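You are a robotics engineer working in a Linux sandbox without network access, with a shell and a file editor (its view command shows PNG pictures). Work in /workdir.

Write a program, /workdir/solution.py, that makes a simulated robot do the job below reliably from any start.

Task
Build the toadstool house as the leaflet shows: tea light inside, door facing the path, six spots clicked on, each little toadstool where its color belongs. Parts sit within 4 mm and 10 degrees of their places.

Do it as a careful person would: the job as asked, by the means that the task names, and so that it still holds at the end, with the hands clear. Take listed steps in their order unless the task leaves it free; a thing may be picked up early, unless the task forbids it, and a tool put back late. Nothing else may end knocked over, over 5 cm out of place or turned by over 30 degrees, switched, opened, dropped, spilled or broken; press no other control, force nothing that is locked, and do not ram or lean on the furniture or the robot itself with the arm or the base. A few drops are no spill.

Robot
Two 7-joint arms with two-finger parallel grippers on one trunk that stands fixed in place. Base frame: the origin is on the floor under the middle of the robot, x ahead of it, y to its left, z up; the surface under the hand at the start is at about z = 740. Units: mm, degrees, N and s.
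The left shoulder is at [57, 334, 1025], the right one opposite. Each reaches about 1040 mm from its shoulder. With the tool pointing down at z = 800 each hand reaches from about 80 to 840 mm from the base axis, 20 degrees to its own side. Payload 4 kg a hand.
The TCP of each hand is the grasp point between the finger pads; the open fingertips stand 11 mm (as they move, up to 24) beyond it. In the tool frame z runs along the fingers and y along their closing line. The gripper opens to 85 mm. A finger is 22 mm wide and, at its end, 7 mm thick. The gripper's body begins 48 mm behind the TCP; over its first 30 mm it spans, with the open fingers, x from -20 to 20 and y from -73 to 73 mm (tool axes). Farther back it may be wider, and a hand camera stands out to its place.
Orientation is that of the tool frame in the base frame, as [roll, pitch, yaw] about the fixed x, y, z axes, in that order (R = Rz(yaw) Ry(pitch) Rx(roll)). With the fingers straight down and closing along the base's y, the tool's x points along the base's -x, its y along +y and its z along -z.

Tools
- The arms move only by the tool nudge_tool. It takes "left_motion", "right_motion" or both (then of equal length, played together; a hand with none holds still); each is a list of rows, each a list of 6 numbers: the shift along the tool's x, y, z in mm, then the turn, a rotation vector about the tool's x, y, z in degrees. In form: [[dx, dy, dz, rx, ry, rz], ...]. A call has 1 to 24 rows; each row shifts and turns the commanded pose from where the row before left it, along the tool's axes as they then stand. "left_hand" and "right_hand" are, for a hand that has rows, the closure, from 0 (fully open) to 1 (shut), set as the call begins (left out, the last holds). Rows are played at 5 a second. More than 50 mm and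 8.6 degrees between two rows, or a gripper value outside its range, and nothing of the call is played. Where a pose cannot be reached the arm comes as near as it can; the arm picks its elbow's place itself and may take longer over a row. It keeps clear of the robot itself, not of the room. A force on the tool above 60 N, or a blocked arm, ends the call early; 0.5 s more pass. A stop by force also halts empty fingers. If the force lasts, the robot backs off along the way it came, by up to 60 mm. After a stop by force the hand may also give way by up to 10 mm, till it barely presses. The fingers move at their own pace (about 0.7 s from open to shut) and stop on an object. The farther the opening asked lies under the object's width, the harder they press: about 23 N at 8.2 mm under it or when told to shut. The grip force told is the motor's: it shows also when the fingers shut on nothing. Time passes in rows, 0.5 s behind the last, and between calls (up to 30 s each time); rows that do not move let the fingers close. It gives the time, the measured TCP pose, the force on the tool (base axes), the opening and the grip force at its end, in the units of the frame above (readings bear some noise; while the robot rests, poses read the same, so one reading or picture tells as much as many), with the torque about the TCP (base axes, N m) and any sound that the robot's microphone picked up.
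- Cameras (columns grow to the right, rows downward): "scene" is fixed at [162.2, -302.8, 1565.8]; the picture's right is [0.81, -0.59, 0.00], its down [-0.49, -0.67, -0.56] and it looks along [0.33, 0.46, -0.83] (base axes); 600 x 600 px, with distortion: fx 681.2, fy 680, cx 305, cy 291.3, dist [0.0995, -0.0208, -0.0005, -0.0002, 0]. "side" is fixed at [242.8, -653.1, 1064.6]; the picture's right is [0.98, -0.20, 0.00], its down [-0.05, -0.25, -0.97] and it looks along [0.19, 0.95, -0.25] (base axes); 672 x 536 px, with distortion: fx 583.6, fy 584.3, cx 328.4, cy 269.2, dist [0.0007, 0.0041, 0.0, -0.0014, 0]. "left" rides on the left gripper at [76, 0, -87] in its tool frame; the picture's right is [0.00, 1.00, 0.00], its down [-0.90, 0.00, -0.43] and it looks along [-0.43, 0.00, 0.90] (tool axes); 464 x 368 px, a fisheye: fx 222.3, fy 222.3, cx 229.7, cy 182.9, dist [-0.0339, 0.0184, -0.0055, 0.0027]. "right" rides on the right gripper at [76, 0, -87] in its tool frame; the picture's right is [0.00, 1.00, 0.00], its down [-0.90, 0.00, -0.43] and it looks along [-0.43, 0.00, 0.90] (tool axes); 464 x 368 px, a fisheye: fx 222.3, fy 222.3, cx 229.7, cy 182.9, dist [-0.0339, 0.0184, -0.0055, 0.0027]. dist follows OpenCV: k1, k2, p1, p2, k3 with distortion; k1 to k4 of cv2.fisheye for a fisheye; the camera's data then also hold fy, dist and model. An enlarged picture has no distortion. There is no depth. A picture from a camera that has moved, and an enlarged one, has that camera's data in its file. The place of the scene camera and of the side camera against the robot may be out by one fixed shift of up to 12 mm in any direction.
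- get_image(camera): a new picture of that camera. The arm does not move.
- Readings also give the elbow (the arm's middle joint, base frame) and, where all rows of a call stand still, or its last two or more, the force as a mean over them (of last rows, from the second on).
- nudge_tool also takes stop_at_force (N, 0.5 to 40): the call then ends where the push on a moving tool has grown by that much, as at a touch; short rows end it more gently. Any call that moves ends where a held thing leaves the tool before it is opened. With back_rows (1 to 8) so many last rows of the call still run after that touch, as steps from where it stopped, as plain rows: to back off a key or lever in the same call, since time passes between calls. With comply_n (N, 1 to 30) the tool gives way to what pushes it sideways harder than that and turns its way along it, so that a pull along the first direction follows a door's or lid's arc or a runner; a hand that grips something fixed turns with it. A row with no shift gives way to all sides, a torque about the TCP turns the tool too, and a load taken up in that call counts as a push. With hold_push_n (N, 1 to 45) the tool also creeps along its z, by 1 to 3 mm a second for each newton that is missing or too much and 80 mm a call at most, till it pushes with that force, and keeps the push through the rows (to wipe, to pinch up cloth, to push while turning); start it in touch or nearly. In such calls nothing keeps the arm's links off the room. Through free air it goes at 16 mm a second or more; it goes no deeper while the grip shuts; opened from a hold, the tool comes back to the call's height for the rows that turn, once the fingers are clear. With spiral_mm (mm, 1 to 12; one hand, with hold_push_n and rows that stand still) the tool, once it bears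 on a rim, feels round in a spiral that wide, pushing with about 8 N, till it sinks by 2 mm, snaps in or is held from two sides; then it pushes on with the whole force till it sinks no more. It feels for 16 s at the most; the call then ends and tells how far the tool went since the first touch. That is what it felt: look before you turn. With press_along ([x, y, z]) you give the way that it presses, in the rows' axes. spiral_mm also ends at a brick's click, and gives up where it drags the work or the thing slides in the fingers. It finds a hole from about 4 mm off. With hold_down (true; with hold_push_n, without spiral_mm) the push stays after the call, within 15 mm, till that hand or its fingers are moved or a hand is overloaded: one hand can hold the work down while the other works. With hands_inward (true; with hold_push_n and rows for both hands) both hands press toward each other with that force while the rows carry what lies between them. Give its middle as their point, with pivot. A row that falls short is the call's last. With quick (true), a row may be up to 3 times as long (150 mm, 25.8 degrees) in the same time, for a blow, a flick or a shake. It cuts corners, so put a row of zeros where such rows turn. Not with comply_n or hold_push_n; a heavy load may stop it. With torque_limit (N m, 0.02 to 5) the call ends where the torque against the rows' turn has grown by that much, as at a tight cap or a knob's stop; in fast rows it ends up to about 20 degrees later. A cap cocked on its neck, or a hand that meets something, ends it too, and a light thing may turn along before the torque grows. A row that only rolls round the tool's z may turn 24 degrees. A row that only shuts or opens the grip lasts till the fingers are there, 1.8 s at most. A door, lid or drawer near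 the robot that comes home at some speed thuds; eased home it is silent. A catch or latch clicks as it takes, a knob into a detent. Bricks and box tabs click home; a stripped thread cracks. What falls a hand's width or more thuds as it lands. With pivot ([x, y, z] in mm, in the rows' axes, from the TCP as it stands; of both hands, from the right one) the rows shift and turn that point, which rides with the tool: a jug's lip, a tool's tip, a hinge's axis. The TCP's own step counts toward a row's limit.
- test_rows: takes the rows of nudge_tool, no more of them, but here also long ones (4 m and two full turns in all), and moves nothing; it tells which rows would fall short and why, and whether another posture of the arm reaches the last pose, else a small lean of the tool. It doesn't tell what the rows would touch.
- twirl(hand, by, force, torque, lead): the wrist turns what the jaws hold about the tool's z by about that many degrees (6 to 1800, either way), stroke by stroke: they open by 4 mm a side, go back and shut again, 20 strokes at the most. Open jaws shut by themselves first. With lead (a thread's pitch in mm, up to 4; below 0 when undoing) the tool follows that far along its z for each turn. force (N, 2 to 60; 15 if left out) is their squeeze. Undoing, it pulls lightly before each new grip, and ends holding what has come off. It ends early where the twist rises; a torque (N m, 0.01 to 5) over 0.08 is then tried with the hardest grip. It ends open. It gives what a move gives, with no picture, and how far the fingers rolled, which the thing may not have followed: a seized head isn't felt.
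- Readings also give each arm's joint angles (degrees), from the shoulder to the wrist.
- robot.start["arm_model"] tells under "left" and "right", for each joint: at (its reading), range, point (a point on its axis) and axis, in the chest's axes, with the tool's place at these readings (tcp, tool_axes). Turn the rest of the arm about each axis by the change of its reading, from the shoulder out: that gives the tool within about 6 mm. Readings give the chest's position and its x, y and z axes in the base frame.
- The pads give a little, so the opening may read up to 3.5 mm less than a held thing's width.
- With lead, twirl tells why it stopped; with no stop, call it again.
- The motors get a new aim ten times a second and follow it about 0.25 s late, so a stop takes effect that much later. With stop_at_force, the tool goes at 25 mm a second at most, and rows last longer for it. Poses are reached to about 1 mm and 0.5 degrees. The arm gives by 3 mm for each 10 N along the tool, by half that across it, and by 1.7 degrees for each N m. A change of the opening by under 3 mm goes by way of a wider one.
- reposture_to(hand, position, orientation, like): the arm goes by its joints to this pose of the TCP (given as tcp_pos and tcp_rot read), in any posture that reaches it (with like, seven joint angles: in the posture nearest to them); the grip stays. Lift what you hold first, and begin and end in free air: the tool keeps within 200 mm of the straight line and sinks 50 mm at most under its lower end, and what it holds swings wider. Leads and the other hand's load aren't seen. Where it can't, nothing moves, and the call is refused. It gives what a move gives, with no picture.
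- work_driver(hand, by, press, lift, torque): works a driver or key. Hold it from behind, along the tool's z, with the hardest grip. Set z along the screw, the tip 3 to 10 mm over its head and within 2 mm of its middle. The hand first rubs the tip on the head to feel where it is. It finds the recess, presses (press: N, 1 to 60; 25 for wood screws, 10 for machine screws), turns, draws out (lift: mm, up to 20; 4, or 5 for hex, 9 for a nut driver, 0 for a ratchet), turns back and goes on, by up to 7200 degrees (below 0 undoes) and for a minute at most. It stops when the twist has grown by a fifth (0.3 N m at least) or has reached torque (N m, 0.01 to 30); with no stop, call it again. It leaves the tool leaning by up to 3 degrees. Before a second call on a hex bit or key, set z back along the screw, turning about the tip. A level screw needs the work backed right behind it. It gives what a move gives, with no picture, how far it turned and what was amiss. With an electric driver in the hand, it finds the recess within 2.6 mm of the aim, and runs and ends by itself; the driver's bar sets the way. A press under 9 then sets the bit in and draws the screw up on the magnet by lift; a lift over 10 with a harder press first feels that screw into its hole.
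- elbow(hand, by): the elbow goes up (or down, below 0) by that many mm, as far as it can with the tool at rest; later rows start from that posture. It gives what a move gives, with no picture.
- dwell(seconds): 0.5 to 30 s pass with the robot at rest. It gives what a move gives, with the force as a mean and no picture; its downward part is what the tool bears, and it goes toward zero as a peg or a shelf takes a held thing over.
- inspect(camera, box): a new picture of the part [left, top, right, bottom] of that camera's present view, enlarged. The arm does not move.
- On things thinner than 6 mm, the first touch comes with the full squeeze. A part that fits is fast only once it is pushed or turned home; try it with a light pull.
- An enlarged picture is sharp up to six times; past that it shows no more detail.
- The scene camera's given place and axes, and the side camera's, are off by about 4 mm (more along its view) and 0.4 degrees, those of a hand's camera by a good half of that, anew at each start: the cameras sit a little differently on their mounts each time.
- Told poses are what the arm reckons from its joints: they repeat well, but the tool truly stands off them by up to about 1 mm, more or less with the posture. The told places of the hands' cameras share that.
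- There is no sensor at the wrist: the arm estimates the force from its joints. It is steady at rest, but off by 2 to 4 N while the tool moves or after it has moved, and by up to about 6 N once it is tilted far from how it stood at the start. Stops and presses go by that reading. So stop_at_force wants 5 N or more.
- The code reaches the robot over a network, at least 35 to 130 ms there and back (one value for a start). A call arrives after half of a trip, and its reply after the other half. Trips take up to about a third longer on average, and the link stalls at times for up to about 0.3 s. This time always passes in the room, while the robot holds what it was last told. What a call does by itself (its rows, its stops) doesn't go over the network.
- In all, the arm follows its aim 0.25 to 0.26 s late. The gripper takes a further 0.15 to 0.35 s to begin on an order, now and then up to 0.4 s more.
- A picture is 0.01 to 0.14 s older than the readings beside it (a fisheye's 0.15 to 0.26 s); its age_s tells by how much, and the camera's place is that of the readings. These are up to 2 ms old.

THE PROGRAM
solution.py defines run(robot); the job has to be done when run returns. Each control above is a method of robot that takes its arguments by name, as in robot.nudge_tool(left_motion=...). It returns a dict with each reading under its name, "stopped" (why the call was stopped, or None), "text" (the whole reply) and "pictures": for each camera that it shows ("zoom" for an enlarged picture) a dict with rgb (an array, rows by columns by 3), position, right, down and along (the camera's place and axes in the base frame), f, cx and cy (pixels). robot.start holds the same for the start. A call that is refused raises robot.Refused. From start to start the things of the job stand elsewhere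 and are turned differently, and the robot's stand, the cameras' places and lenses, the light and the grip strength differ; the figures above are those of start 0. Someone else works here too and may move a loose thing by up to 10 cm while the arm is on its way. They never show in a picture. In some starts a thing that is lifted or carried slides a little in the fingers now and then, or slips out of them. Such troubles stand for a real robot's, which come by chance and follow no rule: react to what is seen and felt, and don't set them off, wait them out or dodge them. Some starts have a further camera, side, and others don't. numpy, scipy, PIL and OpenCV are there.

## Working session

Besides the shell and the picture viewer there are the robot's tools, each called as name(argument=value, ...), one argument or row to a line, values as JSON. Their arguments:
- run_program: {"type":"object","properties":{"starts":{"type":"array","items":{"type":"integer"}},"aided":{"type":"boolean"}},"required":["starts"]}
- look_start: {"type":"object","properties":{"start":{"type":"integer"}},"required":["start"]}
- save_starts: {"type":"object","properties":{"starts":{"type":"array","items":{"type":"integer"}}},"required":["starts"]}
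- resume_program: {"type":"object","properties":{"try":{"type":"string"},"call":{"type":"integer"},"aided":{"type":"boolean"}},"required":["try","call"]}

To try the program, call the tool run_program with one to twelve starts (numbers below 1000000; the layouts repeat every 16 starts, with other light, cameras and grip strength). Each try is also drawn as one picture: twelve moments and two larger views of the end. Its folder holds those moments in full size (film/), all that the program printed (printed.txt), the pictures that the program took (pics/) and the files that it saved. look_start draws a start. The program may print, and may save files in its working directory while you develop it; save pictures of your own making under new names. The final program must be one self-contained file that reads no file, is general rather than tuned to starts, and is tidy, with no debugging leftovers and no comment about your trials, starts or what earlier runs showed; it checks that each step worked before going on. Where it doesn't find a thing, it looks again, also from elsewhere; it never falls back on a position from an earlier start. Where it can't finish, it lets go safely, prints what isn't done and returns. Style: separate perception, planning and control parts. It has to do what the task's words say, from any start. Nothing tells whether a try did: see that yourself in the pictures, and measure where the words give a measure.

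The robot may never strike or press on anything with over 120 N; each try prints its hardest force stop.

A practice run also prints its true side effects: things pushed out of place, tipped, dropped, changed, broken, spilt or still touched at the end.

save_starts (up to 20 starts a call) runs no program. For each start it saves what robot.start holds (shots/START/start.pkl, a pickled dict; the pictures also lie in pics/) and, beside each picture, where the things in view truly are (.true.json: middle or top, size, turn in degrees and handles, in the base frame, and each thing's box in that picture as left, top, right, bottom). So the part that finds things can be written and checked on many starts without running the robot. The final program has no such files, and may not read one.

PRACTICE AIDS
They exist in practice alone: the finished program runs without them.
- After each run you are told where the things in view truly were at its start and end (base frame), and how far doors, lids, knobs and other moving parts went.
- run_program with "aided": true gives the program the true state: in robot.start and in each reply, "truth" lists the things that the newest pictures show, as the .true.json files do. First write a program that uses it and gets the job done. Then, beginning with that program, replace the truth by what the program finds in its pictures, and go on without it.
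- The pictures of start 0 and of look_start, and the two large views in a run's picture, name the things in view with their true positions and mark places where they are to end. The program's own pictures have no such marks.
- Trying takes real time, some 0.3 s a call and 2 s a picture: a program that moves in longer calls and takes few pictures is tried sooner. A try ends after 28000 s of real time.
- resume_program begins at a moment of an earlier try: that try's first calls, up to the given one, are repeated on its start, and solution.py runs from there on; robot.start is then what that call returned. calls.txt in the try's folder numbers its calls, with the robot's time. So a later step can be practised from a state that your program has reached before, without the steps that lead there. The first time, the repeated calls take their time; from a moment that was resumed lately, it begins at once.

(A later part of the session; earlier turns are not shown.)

```bash
cd /workdir && cat exp/sum.py && wc -l src/*.py && ls runs | tail -20
```

```text
"""sum.py RUN [from_step to_step] : condensed log"""
import sys,glob,re
for f in sorted(glob.glob(f'/workdir/runs/{sys.argv[1]}*/log.txt')):
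    print('==',f.split('/')[-2]); out=''
    for l in open(f):
        w=l.split()
        if len(w)<3: continue
        if w[2]=='STEP': out+='\n%s %s %s:'%(w[1],w[3],w[4][:5])
        elif w[2]=='take': m=re.search(r'(left|right) cost (\d+) \(w(\d+) g(\d+) tilt (\S+)',l); out+=' %s%s t%s'%(m[1][0].upper(),m[2],m[5])+(' RESCUE' if 'RESCUE' in l else '')
        elif w[2]=='PRESS': out+=' P%s%.1f'%('+' if w[3]=='True' else '-',float(re.search(r'\[(.*)\]',l)[1].split()[2]))
        elif w[2]=='SETBACK': out+=' !%s %s'%(w[1],' '.join(w[3:]))
        elif w[2]=='ADOPTED': out+=' ADOPTED'
        elif w[2] in('CLEAR','REVIEW','WAYOUT','TAKEOUT'): out+=('\n%s '%w[1] if w[2] in('CLEAR','REVIEW') else ' ')+re.sub(r'\s+',' ',' '.join(w[2:]).replace('array','').replace('np.',''))
        elif w[2]=='DROP': out+=' DROP'
        elif w[2]=='SETDOWN': out+=' down'+w[3][0]
        elif w[2]=='Traceback': out+=' TRACEBACK'
        elif w[2]=='test': out+=' (test)'
        elif w[2]=='calibrated': out+=' cal %.2f'%float(w[4])
        elif w[2].startswith('fit'):
            if w[3]=='examine': q=re.search(r'examine (\S+).* q (\S+) rest (\d).* lean (\d+)',l); out+=' E#%s:%s,%s,l%s'%(w[2][3:],q[1][:4],q[2][1:],q[4])
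            elif w[3]=='locate': q=re.search(r'(True|False) q (\S+) rest (\d)',l); out+=' q%s%s%s'%(q[2][1:],'' if q[3]=='0' else 'r'+q[3],'' if q[1]=='True' else 'X#'+w[2][3:])
            else:
                m=re.search(r'sup (\S+) n (\d+) \[(.*?)\] \[(.*?)\]',l); s=float(m[1]); d=[float(x) for x in m[3].split()]; r=[float(x) for x in m[4].split()]
                nd=sum(x*x for x in d)**.5; nr=sum(x*x for x in r)**.5
                if (s<.68 and int(m[2])>=80) or nd>(2.2 if w[3]=='seated' else 1.6) or nr>3.5: out+=' [#%s %s %.2f d%.1f,%.1f,%.1f r%.0f,%.0f]'%(w[2][3:],w[3],s,*d,*r[:2])
        elif 'heard' in l and 'snap' not in l: out+=' <%s>'%re.search(r'heard: (.*?) (chain|$)',l)[1]
    print(out)
   211 src/a_geometry.py
   236 src/b_kit.py
   260 src/c_edges.py
   467 src/d_search.py
   480 src/e_plan.py
   230 src/f_control.py
   230 src/g_scout.py
   337 src/h_job.py
   156 src/z_dev.py
  2607 total
022_start241
022_start242
022_start243
022_start244
022_start245
022_start246
022_start247
022_start248
022_start249
024_start240
025_start250
025_start251
025_start252
025_start253
025_start254
025_start255
025_start256
025_start257
025_start258
025_start259
```

```bash
cd /workdir && cat src/h_job.py
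```

```text
# =============================================================================
# The job
# =============================================================================

# Where a part is tried when it misses its seat: first toward and from the camera, which judges distance worst.
PROBES = ((0, 0, 0), (0, 0, 0), (1.7, 0, 0), (-1.7, 0, 0), (0, 1.3, 0), (0, -1.3, 0))


# Each task has so much patience a round; a try costs more of it the worse it ends.
ROUNDS, PATIENCE = 2, 24
TRY_COST, SETBACK_COST, STUCK_COST = 1, 4, 12
COVERS = (WALL, ROOF)           # the parts that hide those built before them


class Stuck(Setback):
    """There is nothing to try, as things are known to stand."""


# What a step may end with: the numerical routines too give up where the pictures show too little.
FAILURES = (Setback, ValueError, IndexError, cv2.error)


def close_by(a, b):
    shift, turning = gap_between(a, b)
    return shift < 12 and turning < 20


class Builder:
    """Works through the leaflet, one part at a time."""

    def __init__(self, robot):
        self.world = World(TABLE)
        self.mover = Mover(robot, self.world)
        self.scout = Scout(self.mover, self.world)
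        self.steps = leaflet_steps()
        self.in_doubt = True        # whether things may be elsewhere than the world's record has them
        self.review_due = False     # whether the built parts want looking over
        self.pressed = set()        # the steps whose parts have been pressed home
        self.done = {}              # for each step that is done, its part

    def has(self, kind):
        return any(thing.built for thing in self.world.of(kind))

    def undone(self):
        return [step for step in self.steps if step not in self.done]

    def seat_of(self, step):
        return self.world.of(step.onto)[0].frame @ step.seat

    def plan_direct(self, step, thing):
        return plan_direct(self.mover.arms, Obstacles(self.world, thing), thing.kind, thing.frame, self.seat_of(step))

    def plan_aside(self, step, thing):
        return plan_aside(self.mover.arms, Obstacles(self.world, thing), thing, self.seat_of(step))

    def plan_away(self, thing):
        return plan_away(self.mover.arms, Obstacles(self.world, thing), thing)

    def plan_rescue(self, thing):
        return plan_rescue(self.mover.arms, Obstacles(self.world, thing), thing)

    def feasible(self, thing, planner):
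        """The best transfer of which the robot confirms that it is in reach, if any."""
        for _ in range(8):
            transfer = planner(thing)
            if transfer is None:
                return None
            arm, taking, leaving = transfer.arm, transfer.taking, transfer.leaving
            self.mover.make_way(arm)
            if arm.reaches([transfer.hover, taking, transfer.hover, shifted(leaving, Z * HOVER), leaving]):
                return transfer
            if not (arm.twisted and self.mover.untwist(arm)):
                arm.refused.append(leaving if arm.reaches([transfer.hover, taking]) else taking)

    def approach(self, thing, planner):
        """Brings a hand over a part, looks at it there and returns the transfer for it, if any."""
        transfer = self.feasible(thing, planner)
        for _ in range(3):
            if transfer is None:
                break
            self.mover.travel(transfer.arm, transfer.hover, transfer.opening)
            if not self.scout.locate(transfer.arm, thing):
                raise Setback(f"the {thing.kind.name} is not where it was")
            earlier, transfer = transfer, self.feasible(thing, planner)
            if transfer and transfer.arm is earlier.arm and close_by(transfer.taking, earlier.taking):
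                break
        return transfer

    def take(self, thing, transfer):
        """Grips a part, checks by the opening that it is between the pads and lifts it free."""
        arm, grasp, hand = transfer.arm, transfer.grasp, transfer.taking
        if not close_by(arm.aim, transfer.hover):
            self.mover.travel(arm, transfer.hover, transfer.opening)
        arm.follow([transfer.hover, shifted(hand, transfer.retreat)], transfer.opening, 15)
        if not arm.feel_to(hand) or gap_between(arm.hand, hand)[0] < 2.5:
            arm.set_fingers(0)
        if not max(1.2, grasp.width - 4) < arm.width < grasp.width + 3:
            self.let_go(arm, max(transfer.opening, arm.width + 4), transfer.retreat)
            arm.refused.append(hand)
            raise Setback(f"the fingers did not get hold of the {thing.kind.name}")
        miss = apply(inverse(arm.hand) @ transfer.start, grasp.centre) - apply(inverse(grasp.hand), grasp.centre)
        self.world.things.remove(thing)
        in_hand = shifted(inverse(grasp.hand), miss * (1, 0, 1))
        arm.load = Load(thing, grasp, in_hand, in_hand)
        if any(arm.feel_to(shifted(arm.aim, shift), 15) for shift in way_out(self.world, transfer, thing.kind)):
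            arm.feel_to(hand)
            self.let_go(arm, transfer.opening, transfer.retreat)
            arm.refused.append(hand)
            raise Setback(f"the {thing.kind.name} does not come free")

    @staticmethod
    def let_go(arm, opening, retreat=None):
        arm.load = None
        arm.set_fingers(opening)
        arm.withdraw(retreat)

    def set_down(self, arm, goal=None):
        """Leaves the load on the table: in that pose if given and the grip allows, else as best it can."""
        load, kind = arm.load, arm.load.thing.kind
        for _ in range(3):
            if goal is None or load.slid:
                goal, load.slid = plan_put_away(arm, Obstacles(self.world)), False
            self.mover.travel(arm, self.mover.cleared(arm, shifted(goal @ inverse(load.in_hand), Z * 15)))
            self.scout.sight_load(arm)
            if not load.slid:
                break
        hand = goal @ inverse(load.in_hand)
        arm.follow([shifted(hand, Z * (arm.aim[2, 3] - hand[2, 3]))])
        arm.feel_to(shifted(hand, -Z * 4), 6, 3)
        self.let_go(arm, arm.width + 7)
        self.world.things.append(Thing(kind, grounded(kind, goal, TABLE), rest_of(kind, goal), load.thing.quality))

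    def press_home(self, arm, step, goal):
        """Lowers the load into its seat; returns whether it went all the way."""
        ready = shifted(goal, Z * (step.kind.entry + 5))
        arm.follow([ready])
        arm.sounds = ""
        for force in (TOUCH, 14):
            arm.feel_to(shifted(goal, -Z * (2.5 + 0.3 * force)), force, 3)
            if "snap" in arm.sounds if step.clicks else arm.hand[2, 3] - goal[2, 3] < 2.3:
                self.pressed.add(step)
                return True
        arm.feel_to(ready, 15)
        return False

    def insert(self, step, transfer):
        """Carries the load to its seat, lines it up by sight and lowers it in; if it wants a new grip, keeps it."""
        arm, load, kind, anchor = transfer.arm, transfer.arm.load, step.kind, self.world.of(step.onto)[0]
        seat, release = inverse(anchor.frame) @ transfer.goal, transfer.release
        mouth = transfer.goal[:3, 3] + Z * kind.entry
        self.mover.travel(arm, self.scout.vantage(arm, anchor, mouth, transfer.goal @ inverse(load.in_hand)))
        seen = self.scout.sight_anchor(arm, anchor, mouth, 1.5)
        if seen is None:
            raise Setback(f"the {anchor.kind.name} is not where it was")
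        offsets = list(PROBES)
        for _ in range(len(PROBES) + 4):
            if not offsets or not self.scout.sight_load(arm):
                return
            if load.slid:
                leaving = plan_leaving(arm, Obstacles(self.world), equivalents(kind, anchor.frame @ seat))
                if leaving is None:
                    return
                seat, release, load.slid = inverse(anchor.frame) @ leaving[0], leaving[1], False
            ready = shifted(seen @ seat @ inverse(load.in_hand), Z * (kind.entry + 5))
            if max(gap_between(arm.aim, ready)) > 3:
                self.mover.travel(arm, ready)
                continue
            again = self.scout.sight_anchor(arm, anchor, mouth, 0.5)
            seen = seen if again is None else again
            aside = turn(Z * yaw_of(ready)) @ offsets.pop(0)
            if self.press_home(arm, step, shifted(seen @ seat @ inverse(load.in_hand), aside)):
                self.let_go(arm, release)
                self.confirm(arm, step, anchor.frame @ seat)
                return

    def confirm(self, arm, step, seat):
        """Counts a step as done if its part sits after it has been let go; if not, finds out where it is."""
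        if "pop" in arm.sounds:
            self.pressed.discard(step)
        elif (seen := self.scout.sight_seated(arm, step.kind, seat)) is not None:
            self.record(step, seen)
            return
        if self.scout.examine(step.kind, seat[:2, 3], 15) is None:
            raise Lost(step.kind, seat[:2, 3], "is not in its place")
        self.adopt(step)

    def adopt(self, step):
        """Counts a step as done if a part is seen to sit in its seat; a spot must have been pressed on."""
        for thing in self.world.loose(step.kind):
            if sits_at(step.kind, thing.frame, self.seat_of(step)) and (step in self.pressed or not step.clicks):
                self.world.things.remove(thing)
                self.record(step, thing.frame)
                return

    def record(self, step, seen):
        """Notes a step as done; its part has the play to sit a little turned."""
        seat = self.seat_of(step)
        self.done[step] = Thing(step.kind, seat @ flat_pose(0, 0, 0, spin_between(step.kind, seat, seen)), built=True)
        self.world.things.append(self.done[step])
        self.review_due |= self.has(ROOF)
        self.mover.forget_refusals()

    def move_aside(self, thing, planner):
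        transfer = self.approach(thing, planner)
        if transfer:
            self.take(thing, transfer)
            self.set_down(transfer.arm, transfer.goal)
        return transfer is not None

    def empty_hands(self):
        for arm in self.mover.arms:
            if arm.load:
                self.set_down(arm)

    def work_free(self, thing):
        """For a part that no usual grip reaches: looks closer, pinches it anyhow or moves a loose neighbour away.

        Returns whether there was anything to try.
        """
        if not thing.examined:
            if not self.scout.reexamine(thing):
                raise Setback(f"the {thing.kind.name} is not where it was")
            return True
        return (self.move_aside(thing, self.plan_rescue)
                or any(self.move_aside(other, self.plan_away) for other in self.world.neighbours(thing)))

    def advance(self, step, thing):
        """Puts a part in if it can, else sets it down more handily; returns whether there was anything to try."""
        transfer = self.approach(thing, functools.partial(self.plan_direct, step))
        if transfer is None:
            return self.move_aside(thing, functools.partial(self.plan_aside, step)) or self.work_free(thing)
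        self.take(thing, transfer)
        self.insert(step, transfer)
        self.empty_hands()
        return True

    def build(self, step):
        """Does one step, with the handiest of the parts that will do."""
        def handicap(thing):
            plan = self.plan_direct(step, thing)
            return (plan.cost if plan else 1000) - 100 * min(thing.quality, 0.75)

        if not self.world.loose(step.kind):
            raise Stuck(f"no {step.kind.name} is in sight")
        for _ in range(7):
            if not any(self.advance(step, thing) for thing in sorted(self.world.loose(step.kind), key=handicap)):
                break
            if step in self.done or self.world.fallen():
                return
        raise Stuck(f"no way was found to put in the {step.kind.name}")

    def take_out_for(self, thing):
        """Takes out a built part if that lets the fingers reach a fallen one; returns whether it did."""
        movable = (CHIMNEY, *TOADSTOOLS.values(), FENCE) if self.has(ROOF) else (WALL, WINDOW, DOOR)
        steps = [step for step in self.steps if step in self.done and step.kind in movable]
        for group in [[step] for step in steps if step.kind is not WALL] + [steps]:
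            parts = [self.done[step] for step in group]
            if parts and plan_rescue(self.mover.arms, Obstacles(self.world, thing, *parts), thing):
                self.done.pop(group[-1]).built = False
                return self.move_aside(parts[-1], self.plan_away)
        return False

    def clear_garden(self):
        """Takes a part that has fallen onto the base back to the table, before it gets in the way or is built in."""
        self.review_due = True
        if not any(self.move_aside(thing, self.plan_away) or self.work_free(thing) or self.take_out_for(thing)
                   for thing in self.world.fallen()):
            raise Stuck("no way was found to pick up what has fallen onto the base")

    def take_stock(self):
        self.scout.take_stock()
        self.in_doubt = False
        for step in self.undone():
            if self.has(step.onto):
                self.adopt(step)

    def review(self):
        """Looks over the built parts that are not yet covered, and takes back the steps of those that have come off."""
        showing = {}
        for step in filter(self.done.get, self.steps):
            showing = {} if step.kind in COVERS else {**showing, self.done[step]: step}
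        strays = self.scout.strays(showing) if showing else []
        for thing in strays:
            self.world.things.remove(self.done.pop(showing[thing]))
            self.world.lost_at[thing.kind] = thing.middle[:2]
        if strays:
            raise Setback("no longer in place: " + ", ".join(thing.kind.name for thing in strays))
        self.review_due = False

    def agenda(self):
        """The tasks that may come next, the most urgent first; only once the roof is on may a step be put off."""
        if self.in_doubt:
            return [(self.take_stock,)]
        clearing = [(self.clear_garden,)] if self.world.fallen() else []
        review = [(self.review,)] if self.review_due else []
        steps = [(self.build, step) for step in self.undone()]
        if self.has(ROOF):
            return clearing + steps + review
        return clearing + (review if self.undone()[0].kind in COVERS else []) + steps[:1]

    def attempt(self, task, *arguments):
        """Tries a task once and returns what that has cost; after a setback nothing is taken for granted."""
        try:
            self.empty_hands()
            task(*arguments)
            return TRY_COST
        except FAILURES as setback:
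            print(f"Setback: {setback}.")
            self.in_doubt = self.review_due = True
            if isinstance(setback, Lost):
                self.world.lost_at[setback.kind] = setback.place
            if isinstance(setback, OutOfReach):
                setback.arm.refused.append(setback.goal)
            if isinstance(setback, Stuck):
                self.mover.forget_refusals()
                return STUCK_COST
            return SETBACK_COST

    def park_hands(self):
        for arm in self.mover.arms:
            self.mover.park(arm)

    def work(self):
        for _ in range(ROUNDS):
            spent = collections.Counter()
            while task := next((task for task in self.agenda() if spent[task] < PATIENCE), None):
                spent[task] += self.attempt(*task)
        names = [step.kind.name for step in self.undone()] + ["the last check"] * self.review_due
        if not any(self.attempt(self.park_hands) == TRY_COST for _ in range(3)):
            names.append("taking the hands clear")
        print("Not done: " + ", ".join(names) if names else "The house is built.")


def run(robot):
    Builder(robot).work()
```

```bash
cd /workdir && python3 - <<'E'
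s=open('exp/sum.py').read()
s=s.replace("elif w[2].startswith('fit'):","elif re.fullmatch(r'fit\\d+',w[2]):")
s=s.replace("l); s=float(m[1])","l)\n                if not m: continue\n                s=float(m[1])")
open('exp/sum.py','w').write(s)
E
python3 exp/sum.py 025_ | awk '/^==/{print;next} /!|P-|down|TAKEOUT|WAYOUT|CLEAR|REVIEW|ADOPT|TRACE/{print}' | cut -c1-330
```

```text
== 025_start250
c72 0 tea: q.91 L1 t0/0 !c82 record of the base shifted [-4.19 -3.66 0. ] [#2 anchor 0.89 d4.3,3.1,-0.2 r0,-0] P+0.8
c112 2 windo: q.93 R40 t10/10 DROP !c123 the window was dropped on purpose E#14:wind,.86,l73
c168 2 windo: q.91r1 R9 t0/0 downT q.89r3 L87 t14/60 downT q.93 L20 t0/0 P-38.6 [#24 load 0.91 d-0.3,-0.0,4.3 r0,0] P+-0.9
c229 3 windo: E#28:wind,.89,l90 q.89r1 q.87r1 R69 t30/60 downT q.93 L21 t0/0 P+-0.1
c278 4 door: q.85 L18 t0/0 DROP !c288 the door was dropped on purpose
c326 CLEAR [('door', ([484., -12., 779.]), 0, False)] q.83 L3 t0/0 downT
c367 REVIEW win 0.89 win 0.85 doo 0.81
c367 5 roof: q.86 L1 t0/0 DROP !c377 the roof was dropped on purpose E#48:roof,.81,l11
c423 CLEAR [('roof', ([483., 199., 785.]), 11, True)] q.80 L7 t11/0 downT
c445 REVIEW win 0.88 win 0.83 doo 0.82
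c585 12 chimn: q.96 L15 t10/10 DROP !c595 the chimney was dropped on purpose
c633 12 chimn: E#94:chim,.87,l83 q.87r1 L25 t8/8 downT q.92r1 L69 t23/60 [#98 anchor 0.76 d1.7,-0.5,-0.4 r0,0] P+-0.0
c697 14 yello: E#109:yell,.71,l126 q.71r2 L98 t17/46 downT E#112:yell,.81,l74 q.81r1 L84 t29/45 [#114 anchor 0.58 d0.0,0.1,-0.1 r0,0] [#117 anchor 0.56 d-0.2,0.2,-0.2 r0,0] P+0.7
c754 15 orang: q.84 L10 t0/0 TRACEBACK TRACEBACK
== 025_start251
c101 1 wall: q.77 L7 t0/0 DROP !c111 the wall was dropped on purpose E#9:wall,.80,l10 E#10:door,.74,l0
c166 CLEAR [('wall', ([542., 214., 790.]), 10, True)] q.74 L5 t10/0 downT
c189 REVIEW tea 0.79
c227 3 windo: q.92 L21 t0/0 DROP !c237 the window was dropped on purpose E#26:door,.76,l0 E#27:wind,.66,l90
c293 CLEAR [('window', ([554., 154., 760.]), 90, True)] q.66r2 L30 t0/0 RESCUE downF
c307 3 windo: E#30:wind,.65,l90 q.65r2 q.65r2 L62 t45/45 downT q.92 L17 t0/0 P+-0.7
c378 REVIEW win 0.87 win 0.87 doo 0.84
c397 6 spot: q.99 L5 t0/0 !c406 the fingers did not get hold of the spot
c444 6 spot: q.99 L5 t0/0 DROP !c454 the spot was dropped on purpose
c691 16 fence: q.80 L21 t20/20 DROP !c701 the fence was dropped on purpose TRACEBACK TRACEBACK
== 025_start252
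c114 2 windo: q.89 L24 t0/0 DROP !c124 the window was dropped on purpose E#14:door,.81,l0 E#15:wind,.74,l0
c181 CLEAR [('window', ([492., 137., 769.]), 0, True)] q.73 L10 t0/0 downT
c260 REVIEW win 0.88 win 0.88 doo 0.82
c279 6 spot: q.98 L6 t0/0 DROP !c289 the spot was dropped on purpose
c403 10 spot: E#67:spot,.96,l0 q.96 L23 t0/0 WAYOUT [ 0. 0. 12.] [-2. 3.46 0. ] [-0. -0. 15.] P+-0.2
c477 13 purpl: q.95 R11 t0/0 DROP !c487 the purple toadstool was dropped on purpose
c524 CLEAR [('purple toadstool', ([535., 44., 768.]), 122, False)] E#87:purp,.76,l124 q.76r2 L112 t24/46 downT
c599 15 orang: q.88 L5 t0/0 DROP !c610 the orange toadstool was dropped on purpose
c648 CLEAR [('orange toadstool', ([456., 208., 776.]), 0, False)] q.85 L0 t0/0 downT
c728 REVIEW spo 0.86 spo 0.85 spo 0.85 spo 0.84 spo 0.85 spo 0.85 chi 0.87 pur 0.89 yel 0.92 ora 0.86 fen 0.85 fen 0.84
== 025_start253
c186 4 door: q.85 R54 t0/0 RESCUE !c195 the door slipped out of the fingers E#30:door,.77,l90
c241 4 door: q.78r2 R111 t29/0 downT E#33:door,.74,l90 q.74r2 R69 t30/60 downT q.94 L18 t0/0 DROP !c295 the door was dropped on purpose
c333 CLEAR [('door', ([525., 277., 779.]), 0, False)] q.91 L1 t0/0 downT
c374 REVIEW win 0.88 win 0.88 doo 0.79
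c470 10 spot: q.97 R40 t10/10 DROP !c481 the spot was dropped on purpose
c539 11 spot: E#82:spot,.95,l59 q.95r1 q.92r1 L64 t15/45 downT q.98 L12 t0/0 P+0.0
c605 13 purpl: q.84 R45 t30/30 DROP !c616 the purple toadstool was dropped on purpose E#99:fenc,.86,l12
c662 13 purpl: E#100:purp,.83,l165 q.83r3 R58 t15/15 downT q.91r3 R49 t0/43 downT E#105:purp,.76,l122 q.76r2 q.78r2 L48 t17/31 downT TRACEBACK TRACEBACK
== 025_start254
c190 6 spot: q.98 L8 t0/0 !c199 the fingers did not get hold of the spot E#38:oran,.87,l0
c376 12 chimn: q.96 L1 t0/0 DROP !c386 the chimney was dropped on purpose
c424 12 chimn: E#78:chim,.91,l83 q.91r1 L70 t23/60 [#80 anchor 0.65 d-0.3,0.2,-0.7 r0,-0] [#83 anchor 0.62 d-0.1,0.0,-0.8 r0,0] P-19.3 P+-0.2
c501 15 orang: q.87 L38 t20/20 DROP !c512 the orange toadstool was dropped on purpose
c626 REVIEW spo 0.85 spo 0.85 spo 0.84 spo 0.82 spo 0.83 spo 0.84 chi 0.76 pur 0.88 yel 0.91 ora 0.80 fen 0.79 fen 0.80
== 025_start255
c92 1 wall: q.89 L7 t0/0 DROP !c102 the wall was dropped on purpose E#8:wall,.85,l17
c148 CLEAR [('wall', ([614., 172., 792.]), 17, True)] q.78 L13 t17/0 downT
c170 REVIEW tea 0.83
c209 3 windo: q.89 L28 t20/20 downT q.94 L30 t0/0 P+-1.0
c263 5 roof: q.86 L3 t0/0 DROP !c273 the roof was dropped on purpose E#38:roof,.83,l15
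c328 REVIEW win 0.81 win 0.87 doo 0.88
c443 11 spot: E#75:spot,.84,l0 q.84 q.99 R69 t10/10 downT q.99 L14 t0/0 P+0.3
c561 15 orang: q.86 R2 t0/0 downT q.90 L20 t10/10 P+-0.8
c646 REVIEW spo 0.85 spo 0.82 spo 0.82 spo 0.85 spo 0.85 spo 0.86 chi 0.86 pur 0.91 yel 0.89 ora 0.87 fen 0.85 fen 0.82
== 025_start256
c72 0 tea: q.90 E#2:tea,.00,l0 q.90X#3 !c88 the tea light is not where it was
c153 REVIEW tea 0.84
c192 3 windo: q.94 L17 t0/0 DROP !c202 the window was dropped on purpose
c240 CLEAR [('window', ([394., 106., 769.]), 0, False)] q.90 L12 t0/0 downT !c249 the window slipped out of the fingers
c333 REVIEW win 0.85 win 0.86 doo 0.79
c333 5 roof: q.87 L1 t0/0 !c342 the roof slipped out of the fingers !c343 the left arm stopped in row 1 (left hand): the held thing left the tool; the commanded pose is now the measured one E#37:roof,.85,l6
c398 REVIEW win 0.87 win 0.86 doo 0.80
c629 17 fence: q.82 L25 t20/20 !c639 the fence slipped out of the fingers !c640 the left arm stopped in row 1 (left hand): the held thing left the tool; the commanded pose is now the measured one ADOPTED
c686 REVIEW spo 0.85 spo 0.85 spo 0.85 spo 0.85 spo 0.85 spo 0.86 chi 0.85 pur 0.88 yel 0.91 ora 0.86 fen 0.85 fen 0.83
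== 025_start257
c306 11 spot: q.00 q.99 L8 t0/0 downT q.98 L13 t0/0 P+0.2
c362 13 purpl: q.96 L25 t10/10 DROP !c372 the purple toadstool was dropped on purpose
c410 CLEAR [('purple toadstool', ([648., 153., 771.]), 0, False)] q.95 L2 t0/0 downT
c533 REVIEW spo 0.85 spo 0.87 spo 0.84 spo 0.84 spo 0.85 spo 0.85 chi 0.87 pur 0.87 yel 0.85 ora 0.87 fen 0.79 fen 0.83
== 025_start258
c82 0 tea: q.95r2 L29 t0/46 WAYOUT [ 0. 0. 12.] [4. 0. 0.] [-0. 0. 15.] downT [#3 load 0.48 d5.5,-1.1,-6.4 r-2,-25] q.91 q.91 L0 t0/0 downT q.91 L0 t0/0 [#8 anchor 0.79 d-2.3,0.5,-0.3 r-0,0] P+0.6
c174 3 windo: q.89 R28 t10/10 DROP !c185 the window was dropped on purpose
c222 CLEAR [('window', ([538., 42., 769.]), 0, False)] q.93 L10 t0/0 downT
c256 4 door: q.81 L23 t0/0 DROP !c266 the door was dropped on purpose E#35:door,.16,l134 E#36:door,.27,l144 E#37:door,.62,l36
c331 CLEAR [('door', ([541., 114., 749.]), 36, True)] q.87 L24 t0/0 downT TAKEOUT True
c345 CLEAR [('door', ([541., 114., 749.]), 36, True)] q.88 L23 t0/0 downT TAKEOUT True
c359 CLEAR [('door', ([541., 114., 749.]), 36, True)] q.83 L0 t0/0 !c367 the fingers did not get hold of the wall E#43:door,.00,l0 E#44:door,.08,l171 E#45:door,.03,l157 E#46:door,.12,l64 E#47:door,.21,l90 E#48:door,.04,l37 E#49:door,.32,l31 !c472 the right arm fell short !c475 the right arm fell short !c477 the right arm fell sh
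c524 3 windo: q.92 L16 t0/0 P-37.4 P-36.9 P-37.3 P-36.9 P-37.0 P-37.6 downF [#74 load 0.63 d-0.8,-0.7,-0.1 r-0,1] q.95 L16 t0/0 P-36.8 P-36.7 P-38.7 P-37.2 P-38.6 P-37.5 downF q.90 L16 t0/0 TRACEBACK TRACEBACK
== 025_start259
c93 1 wall: q.90 L6 t0/0 DROP !c103 the wall was dropped on purpose E#8:wall,.88,l7
c149 CLEAR [('wall', ([573., 304., 786.]), 7, True)] q.83 L6 t7/0 downT
c172 REVIEW tea 0.85
c210 3 windo: q.93 L16 t0/0 DROP !c220 the window was dropped on purpose E#24:wind,.70,l90
c266 CLEAR [('window', ([534., 217., 758.]), 90, True)] q.76r2 R70 t45/45 downT
c303 4 door: q.80 L17 t0/0 P-57.6 P+2.2
c336 REVIEW win 0.86 win 0.84 doo 0.84
c596 REVIEW spo 0.84 spo 0.85 spo 0.85 spo 0.85 spo 0.83 spo 0.84 chi 0.88 pur 0.91 yel 0.90 ora 0.85 fen 0.83 fen 0.82
```

```bash
cd /workdir && cat src/f_control.py src/g_scout.py
```

```text
# =============================================================================
# Control: moving the arms, gripping, pressing and taking pictures
# =============================================================================

SHOULDERS = {"left": (57, 334, 0), "right": (57, -334, 0)}      # in the chest's frame
STROKE = 85.7                   # the opening that a closure of 0 stands for
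PAD_GIVE = 2                    # how far a held part sinks into the two pads
TOUCH = 8.0                     # the force that counts as a touch
USUAL_POSTURE = (0, 30, 0, 85, 0, 75, 0)        # joint angles with the elbow up, all far from their ends


class Setback(Exception):
    """Something went otherwise than planned, so the robot has to take stock."""


class OutOfReach(Setback):
    """An arm could not get to a pose."""

    def __init__(self, arm, goal):
        super().__init__(f"the {arm.side} arm fell short")
        self.arm, self.goal = arm, goal


class Lost(Setback):
    """A part has gone astray near a known place."""

    def __init__(self, kind, place, how):
        super().__init__(f"the {kind.name} {how}")
        self.kind, self.place = kind, place


@dataclass
class Load:
    """A part in the fingers."""
    thing: Thing
    grasp: Grasp
    in_hand: np.ndarray         # its pose in the hand as last seen
    expected: np.ndarray        # and as taken, or as seen after it last slid
    slid: bool = False


def rows_through(poses):
    steps = [inverse(a) @ b for a, b in zip(poses, poses[1:])]
    return [[*map(float, step[:3, 3]), *map(float, turn_vector(step))] for step in steps]


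class Arm:
    """One arm with its fingers and its camera."""

    def __init__(self, robot, side, readings):
        self.robot, self.side, self.readings = robot, side, readings
        self.shoulder = readings["chest position"] + np.dot(SHOULDERS[side], readings["chest axes"])
        self.home = pose(DOWN, (330, 1.6 * self.shoulder[1], 1050))
        self.fisheye = robot.get_image(camera=side)["pictures"][side]
        axes = Rotation.from_matrix(np.transpose([self.fisheye[axis] for axis in ("right", "down", "along")]))
        self.lens = Lens(inverse(self.hand) @ pose(axes.as_matrix(), self.fisheye["position"]))
        self.aim = self.hand    # the commanded pose, which each move reaches with a small chance error
        self.fixes = 1          # how many readings have gone into the aim
        self.parked = False
        self.load = None
        self.sounds = ""
        self.refused = []       # poses that the arm could not take, or in which it got no hold

    @property
    def hand(self):
        rotation = Rotation.from_euler("xyz", self.readings[self.side + "_tcp_rot"], degrees=True)
        return pose(rotation.as_matrix(), self.readings[self.side + "_tcp_pos"])

    @property
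    def width(self):
        return self.readings[self.side + "_width"]

    @property
    def twisted(self):
        """Whether the shoulder, or the wrist of an empty hand, has flipped, so that joints soon reach their ends."""
        swing, raising, twist, _, forearm_roll = self.readings[self.side + "_joint angles"][:5]
        return raising < 0 or max(abs(swing), abs(twist)) > 125 or abs(forearm_roll) > 100 and not self.load

    def outline(self, opening=None):
        """Points that cover the hand and its load, in the hand's frame."""
        widths = sorted(map(round, (self.width, opening or self.width)))
        points = hand_points(*widths)[0]
        if self.load:
            skin = self.load.thing.kind.shape.skin
            points = np.vstack([points, apply(self.load.in_hand, skin[::len(skin) // 3000 + 1])])
        return points

    def command(self, tool, **arguments):
        try:
            return getattr(self.robot, tool)(**arguments)
        except self.robot.Refused as refusal:
            raise Setback(f"{tool} was refused: {refusal}") from refusal

    def play(self, poses, opening=None, **options):
        """Takes the hand through poses; returns why it stopped before their end, if it did."""
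        if opening is not None:
            options[self.side + "_hand"] = float(np.clip(1 - opening / STROKE, 0, 1))
        for first in range(0, len(poses), 24):
            way = [self.aim, *poses[first:first + 24]]
            reply = self.command("nudge_tool", **{self.side + "_motion": rows_through(way)}, **options)
            self.readings.update(reply)
            self.sounds += str(reply.get("heard", ""))
            self.aim = way[-1]
            if reply["stopped"]:
                self.aim, self.fixes = self.hand, 1
                break
        self.check_load()
        return reply["stopped"]

    def check_load(self):
        if self.load and (self.width < max(1.2, self.load.grasp.width - 12)
                          or "left the tool" in str(self.readings["stopped"])):
            kind, self.load = self.load.thing.kind, None
            raise Lost(kind, self.hand[:2, 3], "slipped out of the fingers")

    def reposture(self):
        """Goes home by the joints and into the usual posture, if the robot finds a way."""
        angles = Rotation.from_matrix(self.home[:3, :3]).as_euler("xyz", degrees=True)
        with contextlib.suppress(self.robot.Refused):
            self.readings.update(self.robot.reposture_to(hand=self.side, position=self.home[:3, 3].tolist(),
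                                                         orientation=angles.tolist(), like=list(USUAL_POSTURE)))
        self.aim, self.fixes = self.hand, 1
        self.check_load()

    def follow(self, poses, opening=None, pace=40.0):
        """Moves through free air."""
        for way in (poses, poses[-1:]):
            stopped = self.play(paced([self.aim, *way, way[-1]], pace, 8)[1:], opening)
            if stopped:
                raise Setback(f"the {self.side} arm {stopped}")
            error = inverse(self.aim) @ self.hand
            if max(gap_between(self.aim, self.hand)) < 3:
                self.fixes = min(self.fixes + 1, 4)
                self.aim = self.aim @ small_motion(np.r_[error[:3, 3], turn_vector(error)] / self.fixes)
                return
            self.aim, self.fixes = self.hand, 1
        raise OutOfReach(self, poses[-1])

    def feel_to(self, goal, force=TOUCH, pace=5.0):
        """Moves slowly; returns whether a touch stopped it."""
        return bool(self.play([*paced([self.aim, goal], pace, 4)[1:], goal], stop_at_force=force))

    def set_fingers(self, opening):
        self.play([self.aim] * 4, opening)

    def withdraw(self, retreat=None):
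        """Takes the open fingers off a part, along their faces and then up."""
        clear = shifted(self.aim, upward_retreat(self.aim) if retreat is None else retreat)
        self.follow([clear, shifted(clear, Z * (HOVER - RETREAT))], pace=12)

    def reaches(self, poses):
        """Whether the arm can go through these poses, one after the other."""
        way = [self.aim]
        for goal in poses:
            way += straight_path(self.shoulder, way[-1], goal, 250, 45)[1:]
        reply = self.command("test_rows", **{self.side + "_motion": rows_through(way)[:24]})
        return "fall short" not in reply["text"]

    def look(self, point, radius):
        """An enlarged picture of what lies within the radius of a point."""
        hand, camera = self.hand, self.fisheye
        local = apply(inverse(hand @ self.lens.mount), point)
        angle = np.radians(angle_between(local, Z))
        spread = angle * np.polyval([*camera["dist"][::-1], 1], angle ** 2)
        centre = camera["f"] * spread * unit(local[:2]) + (camera["cx"], camera["cy"])
        half = max(34, camera["f"] * np.arctan(radius / np.linalg.norm(local)))
        size = np.array(camera["rgb"].shape[1::-1])
        centre = np.clip(centre, 20, size - 20)
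        box = np.round([*np.maximum(centre - half, 0), *np.minimum(centre + half, size)]).astype(int)
        picture = self.command("inspect", camera=self.side, box=box.tolist())["pictures"]["zoom"]
        return View(picture, self.lens, hand, [(hand_shape(max(0, round(self.width) - PAD_GIVE)), hand)])


class Mover:
    """Takes one hand at a time over the table, clear of all that is known to stand there."""

    def __init__(self, robot, world):
        readings = dict(robot.start)
        self.arms = [Arm(robot, side, readings) for side in SHOULDERS]
        self.world = world

    def travel(self, arm, goal, opening=None):
        self.make_way(arm)
        arm.parked = False
        self.go(arm, goal, opening)

    def go(self, arm, goal, opening=None):
        """Moves over the obstacles; an arm that is twisted or falls short starts anew from its usual posture."""
        if not arm.twisted:
            with contextlib.suppress(OutOfReach):
                return self.follow_path(arm, goal, opening)
        self.untwist(arm)
        self.follow_path(arm, goal, opening)

    def follow_path(self, arm, goal, opening=None):
        way = Obstacles(self.world).path(arm.shoulder, arm.aim, goal, arm.outline(opening), arm.load is not None)
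        arm.follow(way, opening, 20 if arm.load else 40)

    def untwist(self, arm):
        """Takes an arm up, or else home, and from there into its usual posture; returns whether it is in that."""
        def above_all():
            return arm.hand[2, 3] > arm.home[2, 3] - 80

        for goal in (shifted(arm.aim, Z * max(arm.home[2, 3] - arm.aim[2, 3], 0)), arm.home):
            if not above_all():
                with contextlib.suppress(OutOfReach):
                    self.follow_path(arm, goal)
        if above_all():
            arm.reposture()
        return not arm.twisted

    def forget_refusals(self):
        for arm in self.arms:
            arm.refused.clear()

    def make_way(self, arm):
        for other in self.arms:
            if other is not arm:
                self.park(other)

    def park(self, arm):
        if not arm.parked:
            self.go(arm, arm.home)
            arm.parked = True

    def cleared(self, arm, goal):
        """The pose, raised as far as the hand and its load need to be free."""
        return shifted(goal, Z * max(0, Obstacles(self.world).lift_needed(goal, arm.outline(), 12, 8)))


# =============================================================================
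# Looking around: where the cameras go, and what is made of their pictures
# =============================================================================

TABLE = 740.0
SWEEP = {"right": (-270, -120, 30), "left": (480, 330, 180)}
SWEEP_XS = (370, 560, 750)
ROUND_TRIP = ((-140, 5, 0), (-70, 5, 20), (0, 5, 0), (0, 32, 0), (70, 5, -20), (140, 5, 0), (140, 30, 0))


def levelled(frame, like):
    return flat_pose(*frame[:2, 3], like[2, 3], yaw_of(frame))


class Scout:
    """Keeps the world's record true, with the cameras on the hands."""

    def __init__(self, mover, world):
        self.mover, self.world = mover, world
        self.surveyed = False

    def views_from(self, arm, hands, point, radius):
        """Pictures of a point from those of the poses that are in reach."""
        views = []
        for hand in hands:
            if hand is not None:
                with contextlib.suppress(OutOfReach):
                    self.mover.travel(arm, self.mover.cleared(arm, hand), FULL_OPENING)
                    views.append(arm.look(point, radius))
        return views

    def sweep(self):
        """Pictures of the whole table."""
        views = []
        for arm in self.mover.arms[::-1]:
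            for row, y in enumerate(SWEEP[arm.side]):
                for x in SWEEP_XS[::-1 if row % 2 else 1]:
                    point = np.array([x, y, TABLE + 5])
                    views += self.views_from(arm, [viewpoint(arm, point, 315, (0,), off_axis=12)], point, 135)
        return views

    def calibrate(self, arm):
        """Looks at the nearer plate from all sides to learn how the camera sits on the hand."""
        plate = min(self.world.things, key=lambda thing: np.linalg.norm(thing.middle[:2] - arm.shoulder[:2]))
        outward = np.degrees(np.arctan2(*(plate.middle - arm.shoulder)[1::-1]))
        hands = [viewpoint(arm, plate.middle, 245, (outward + heading,), (lean, lean + 12), sideways, 22)
                 for heading, lean, sideways in ROUND_TRIP]
        views = self.views_from(arm, hands, plate.middle, 125)
        if len(views) < 3:
            raise Setback(f"the {arm.side} camera could not be taken round the {plate.kind.name}")
        told = arm.lens.mount
        frame, support = calibrate(arm.lens, views, plate.kind.shape, plate.frame)
        if support < 0.55:
            arm.lens.mount = told
            raise Setback(f"the {arm.side} camera's views of the {plate.kind.name} disagree")
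        plate.frame = levelled(frame, flat_pose(0, 0, TABLE))

    def take_stock(self):
        """Looks over the whole table and records where everything is."""
        views = self.sweep()
        if self.surveyed:
            self.resurvey(views)
        else:
            self.survey(views)
            self.surveyed = True

    def survey(self, views):
        """Finds the base and the rack, calibrates the cameras on them and then finds the parts."""
        self.world.things.clear()
        for arm in self.mover.arms:
            arm.lens.learn_table([view for view in views if view.lens is arm.lens])
        for kind in (BASE, RACK):
            self.world.search(views, kind, FOUND)
        if not self.world.of(BASE):
            raise Setback("the garden base is not in sight")
        self.world.of(BASE)[0].built = True
        self.world.map_clutter(views)
        for arm in self.mover.arms:
            self.calibrate(arm)
        self.find_parts(views)

    def refind_base(self, views):
        """The base may have been moved, and a fallen part may cover much of it."""
        world, base = self.world, self.world.of(BASE)[0]
        seen = world.refined(views_of(views, base.middle), base, (1, 1), world.bodies(base.middle, 80, base))
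        rivals = [world.identify(views, BASE, base.middle[:2], 8, base)]
        if max(seen.quality, rivals[0].quality) < FOUND:
            bare = World(world.table)
            bare.search(views, BASE, 0)
            rivals += bare.things
        seen = max([seen, *rivals], key=lambda thing: thing.quality + 0.04 * (thing is seen))
        if seen.quality < 0.2:
            raise Setback("the garden base is not in sight")
        world.move(base, levelled(seen.frame, base.frame))

    def resurvey(self, views):
        """Checks the record against new pictures and searches them for what is no longer in its place."""
        world = self.world
        self.refind_base(views)
        doubtful = []
        for thing in [thing for thing in world.things if not thing.built]:
            seen = world.refined(views_of(views, thing.middle), thing, (1, 2), world.bodies(thing.middle, 80, thing))
            world.things.remove(thing)
            if seen.quality > (CERTAIN if thing.kind in PARTS else FOUND):
                world.things.append(seen)
            elif seen.quality > 0.3:
                doubtful.append(thing)
        world.search(views, RACK, FOUND)
        self.find_parts(views, doubtful)

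    def find_parts(self, views, doubtful=()):
        """Searches the pictures for the parts, then looks from close by wherever a missing one may be."""
        world = self.world
        world.map_clutter(views)
        for kind in PARTS:
            world.search(views, kind, CERTAIN)
        world.map_clutter(views)
        for kind in PARTS:
            near = 20 + 0.6 * kind.shape.radius
            places = [(thing.middle[:2], near) for thing in doubtful if thing.kind is kind]
            places += [(xy, near) for xy in world.search(views, kind, CERTAIN)[:8]]
            if kind in world.lost_at:
                places.insert(2, (world.lost_at[kind], 65))
            empty = []
            for xy, reach in places:
                if world.missing(kind) and all(np.linalg.norm(xy - other) + reach > 1.6 * near for other in empty):
                    empty += [] if self.examine(kind, xy, reach) else [xy]
        world.map_clutter(views)

    def views_round(self, xy, radius):
        """Pictures of a place from four sides."""
        point = np.array([*xy, TABLE + 20 + 0.7 * Obstacles(self.world).height_at(xy)])
        arm = min(self.mover.arms, key=lambda arm: np.linalg.norm(arm.shoulder[:2] - xy))
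        outward = np.degrees(np.arctan2(*(point - arm.shoulder)[1::-1]))
        hands = [viewpoint(arm, point, 150 + radius, outward + heading * np.array([1, 0.8]), off_axis=33)
                 for heading in (-130, -45, 45, 130)]
        return self.views_from(arm, hands, point, radius)

    def examine(self, kind, xy, reach):
        """Looks at a place from all sides and records such a part if one is there, however it lies."""
        world, views = self.world, self.views_round(xy, reach + kind.shape.radius + 8)
        thing = world.recognise(views, kind, xy, reach) if views else None
        if thing is None or thing.quality < FOUND or not world.is_new(thing):
            return None
        thing.examined = True
        world.things.append(thing)
        world.carve(views)
        return thing

    def reexamine(self, thing):
        """Corrects a loose part's pose by looking from all sides; returns whether it is there."""
        self.world.things.remove(thing)
        seen = self.examine(thing.kind, thing.middle[:2], 20)
        if seen:
            vars(thing).update(vars(seen))
            self.world.things[self.world.things.index(seen)] = thing
        return seen is not None

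    def locate(self, arm, thing):
        """Corrects a loose part's pose from where the hand is, or else from all sides; returns whether it is there."""
        views = [arm.look(thing.middle, thing.kind.shape.radius + 22)]
        others = self.world.bodies(thing.middle, 80, thing)
        seen = self.world.refined(views, thing, (0.7, 1) if thing.examined else (2, 4), others)
        sure = thing.examined and seen.quality > CERTAIN
        if not sure:
            seen = ranked(views, [seen, self.world.identify(views, thing.kind, thing.middle[:2], 10, thing)], others)[0]
        if sure or seen.quality > (0.9 if seen.rest else thing.kind.sure):
            thing.frame, thing.rest, thing.quality = seen.frame, seen.rest, seen.quality
            return True
        return thing.examined or self.reexamine(thing)

    def strays(self, things):
        """Those of the built parts that are no longer seen in their places."""
        def quality(thing):
            others = [*world.bodies(thing.middle, 80, thing), (STONEWORK, base.frame)]
            return world.refined(views, thing, (1, 2), others).quality

        world, base = self.world, self.world.of(BASE)[0]
        views = self.views_round(base.middle[:2], 150)
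        if len(views) < 2:
            raise Setback("the house could not be looked over")
        self.refind_base(views)
        return [thing for thing in things if quality(thing) < FOUND]

    def vantage(self, arm, anchor, seat, goal):
        """A pose near the goal from which the camera sees the seat's surroundings past the load."""
        near = apply(anchor.frame, anchor.kind.shape.patches[0])
        near = near[np.argsort(np.linalg.norm(near - seat, axis=1))[:60]]
        kind, options = arm.load.thing.kind, []
        for back in (0, 25, 50, 80, 110):
            hand = self.mover.cleared(arm, shifted(goal, Z * (kind.entry + 22) - back * unit(goal[:3, 0] * (1, 1, 0))))
            screens = [(hand_shape(round(arm.width)), hand), (kind.shape, hand @ arm.load.in_hand)]
            share = 1 - hidden(apply(hand, arm.lens.mount[:3, 3]), near, screens).mean()
            options.append((100 * min(share, 0.7) - 0.1 * back - 0.1 * reach_cost(arm.shoulder, hand), hand))
        return max(options, key=lambda option: option[0])[1]

    def sight_anchor(self, arm, anchor, seat, doubt):
        """The pose of what a part goes onto, as this arm sees it around the seat."""
        view = arm.look(seat, 55)
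        if arm.load:
            view.screens.append((arm.load.thing.kind.shape, view.hand @ arm.load.in_hand))
        others = self.world.bodies(seat, 80, anchor)
        fit = fit_edges([view], anchor.kind.shape, anchor.frame, (doubt, doubt, 0.5, 0.15, 0.15, 0.8 * doubt),
                        pose(at=seat), others)
        if fit.support < 0.43 or fit.samples < 80:
            return None
        self.world.move(anchor, levelled(fit.frame, anchor.frame))
        return fit.frame

    @staticmethod
    def sight_load(arm):
        """Corrects the pose of the held part in the hand; returns whether it could be made out."""
        load, hand = arm.load, arm.hand
        kind, frame = load.thing.kind, hand @ load.expected
        fit = fit_held(arm.look(apply(frame, kind.shape.middle), kind.shape.radius + 9), kind, frame, load.grasp.centre)
        if fit.support < FOUND:
            return False
        load.in_hand = inverse(hand) @ fit.frame
        shift, turning = gap_between(*[frame @ pose(at=load.grasp.centre) for frame in (load.expected, load.in_hand)])
        if shift > 1.8 or turning > 3.5:
            load.expected, load.slid = load.in_hand, True
        return True

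    def sight_seated(self, arm, kind, seat):
        """The pose of a part that has been let go, if it sits at its seat."""
        views = [arm.look(apply(seat, kind.shape.middle), kind.shape.radius + 15)]
        fit = fit_edges(views, kind.shape, seat, (1.2, 1.2, 1.2, 2, 2, 2.2), others=self.world.bodies(seat[:3, 3], 80))
        return fit.frame if fit.support > 0.55 and sits_at(kind, fit.frame, seat) else None
```

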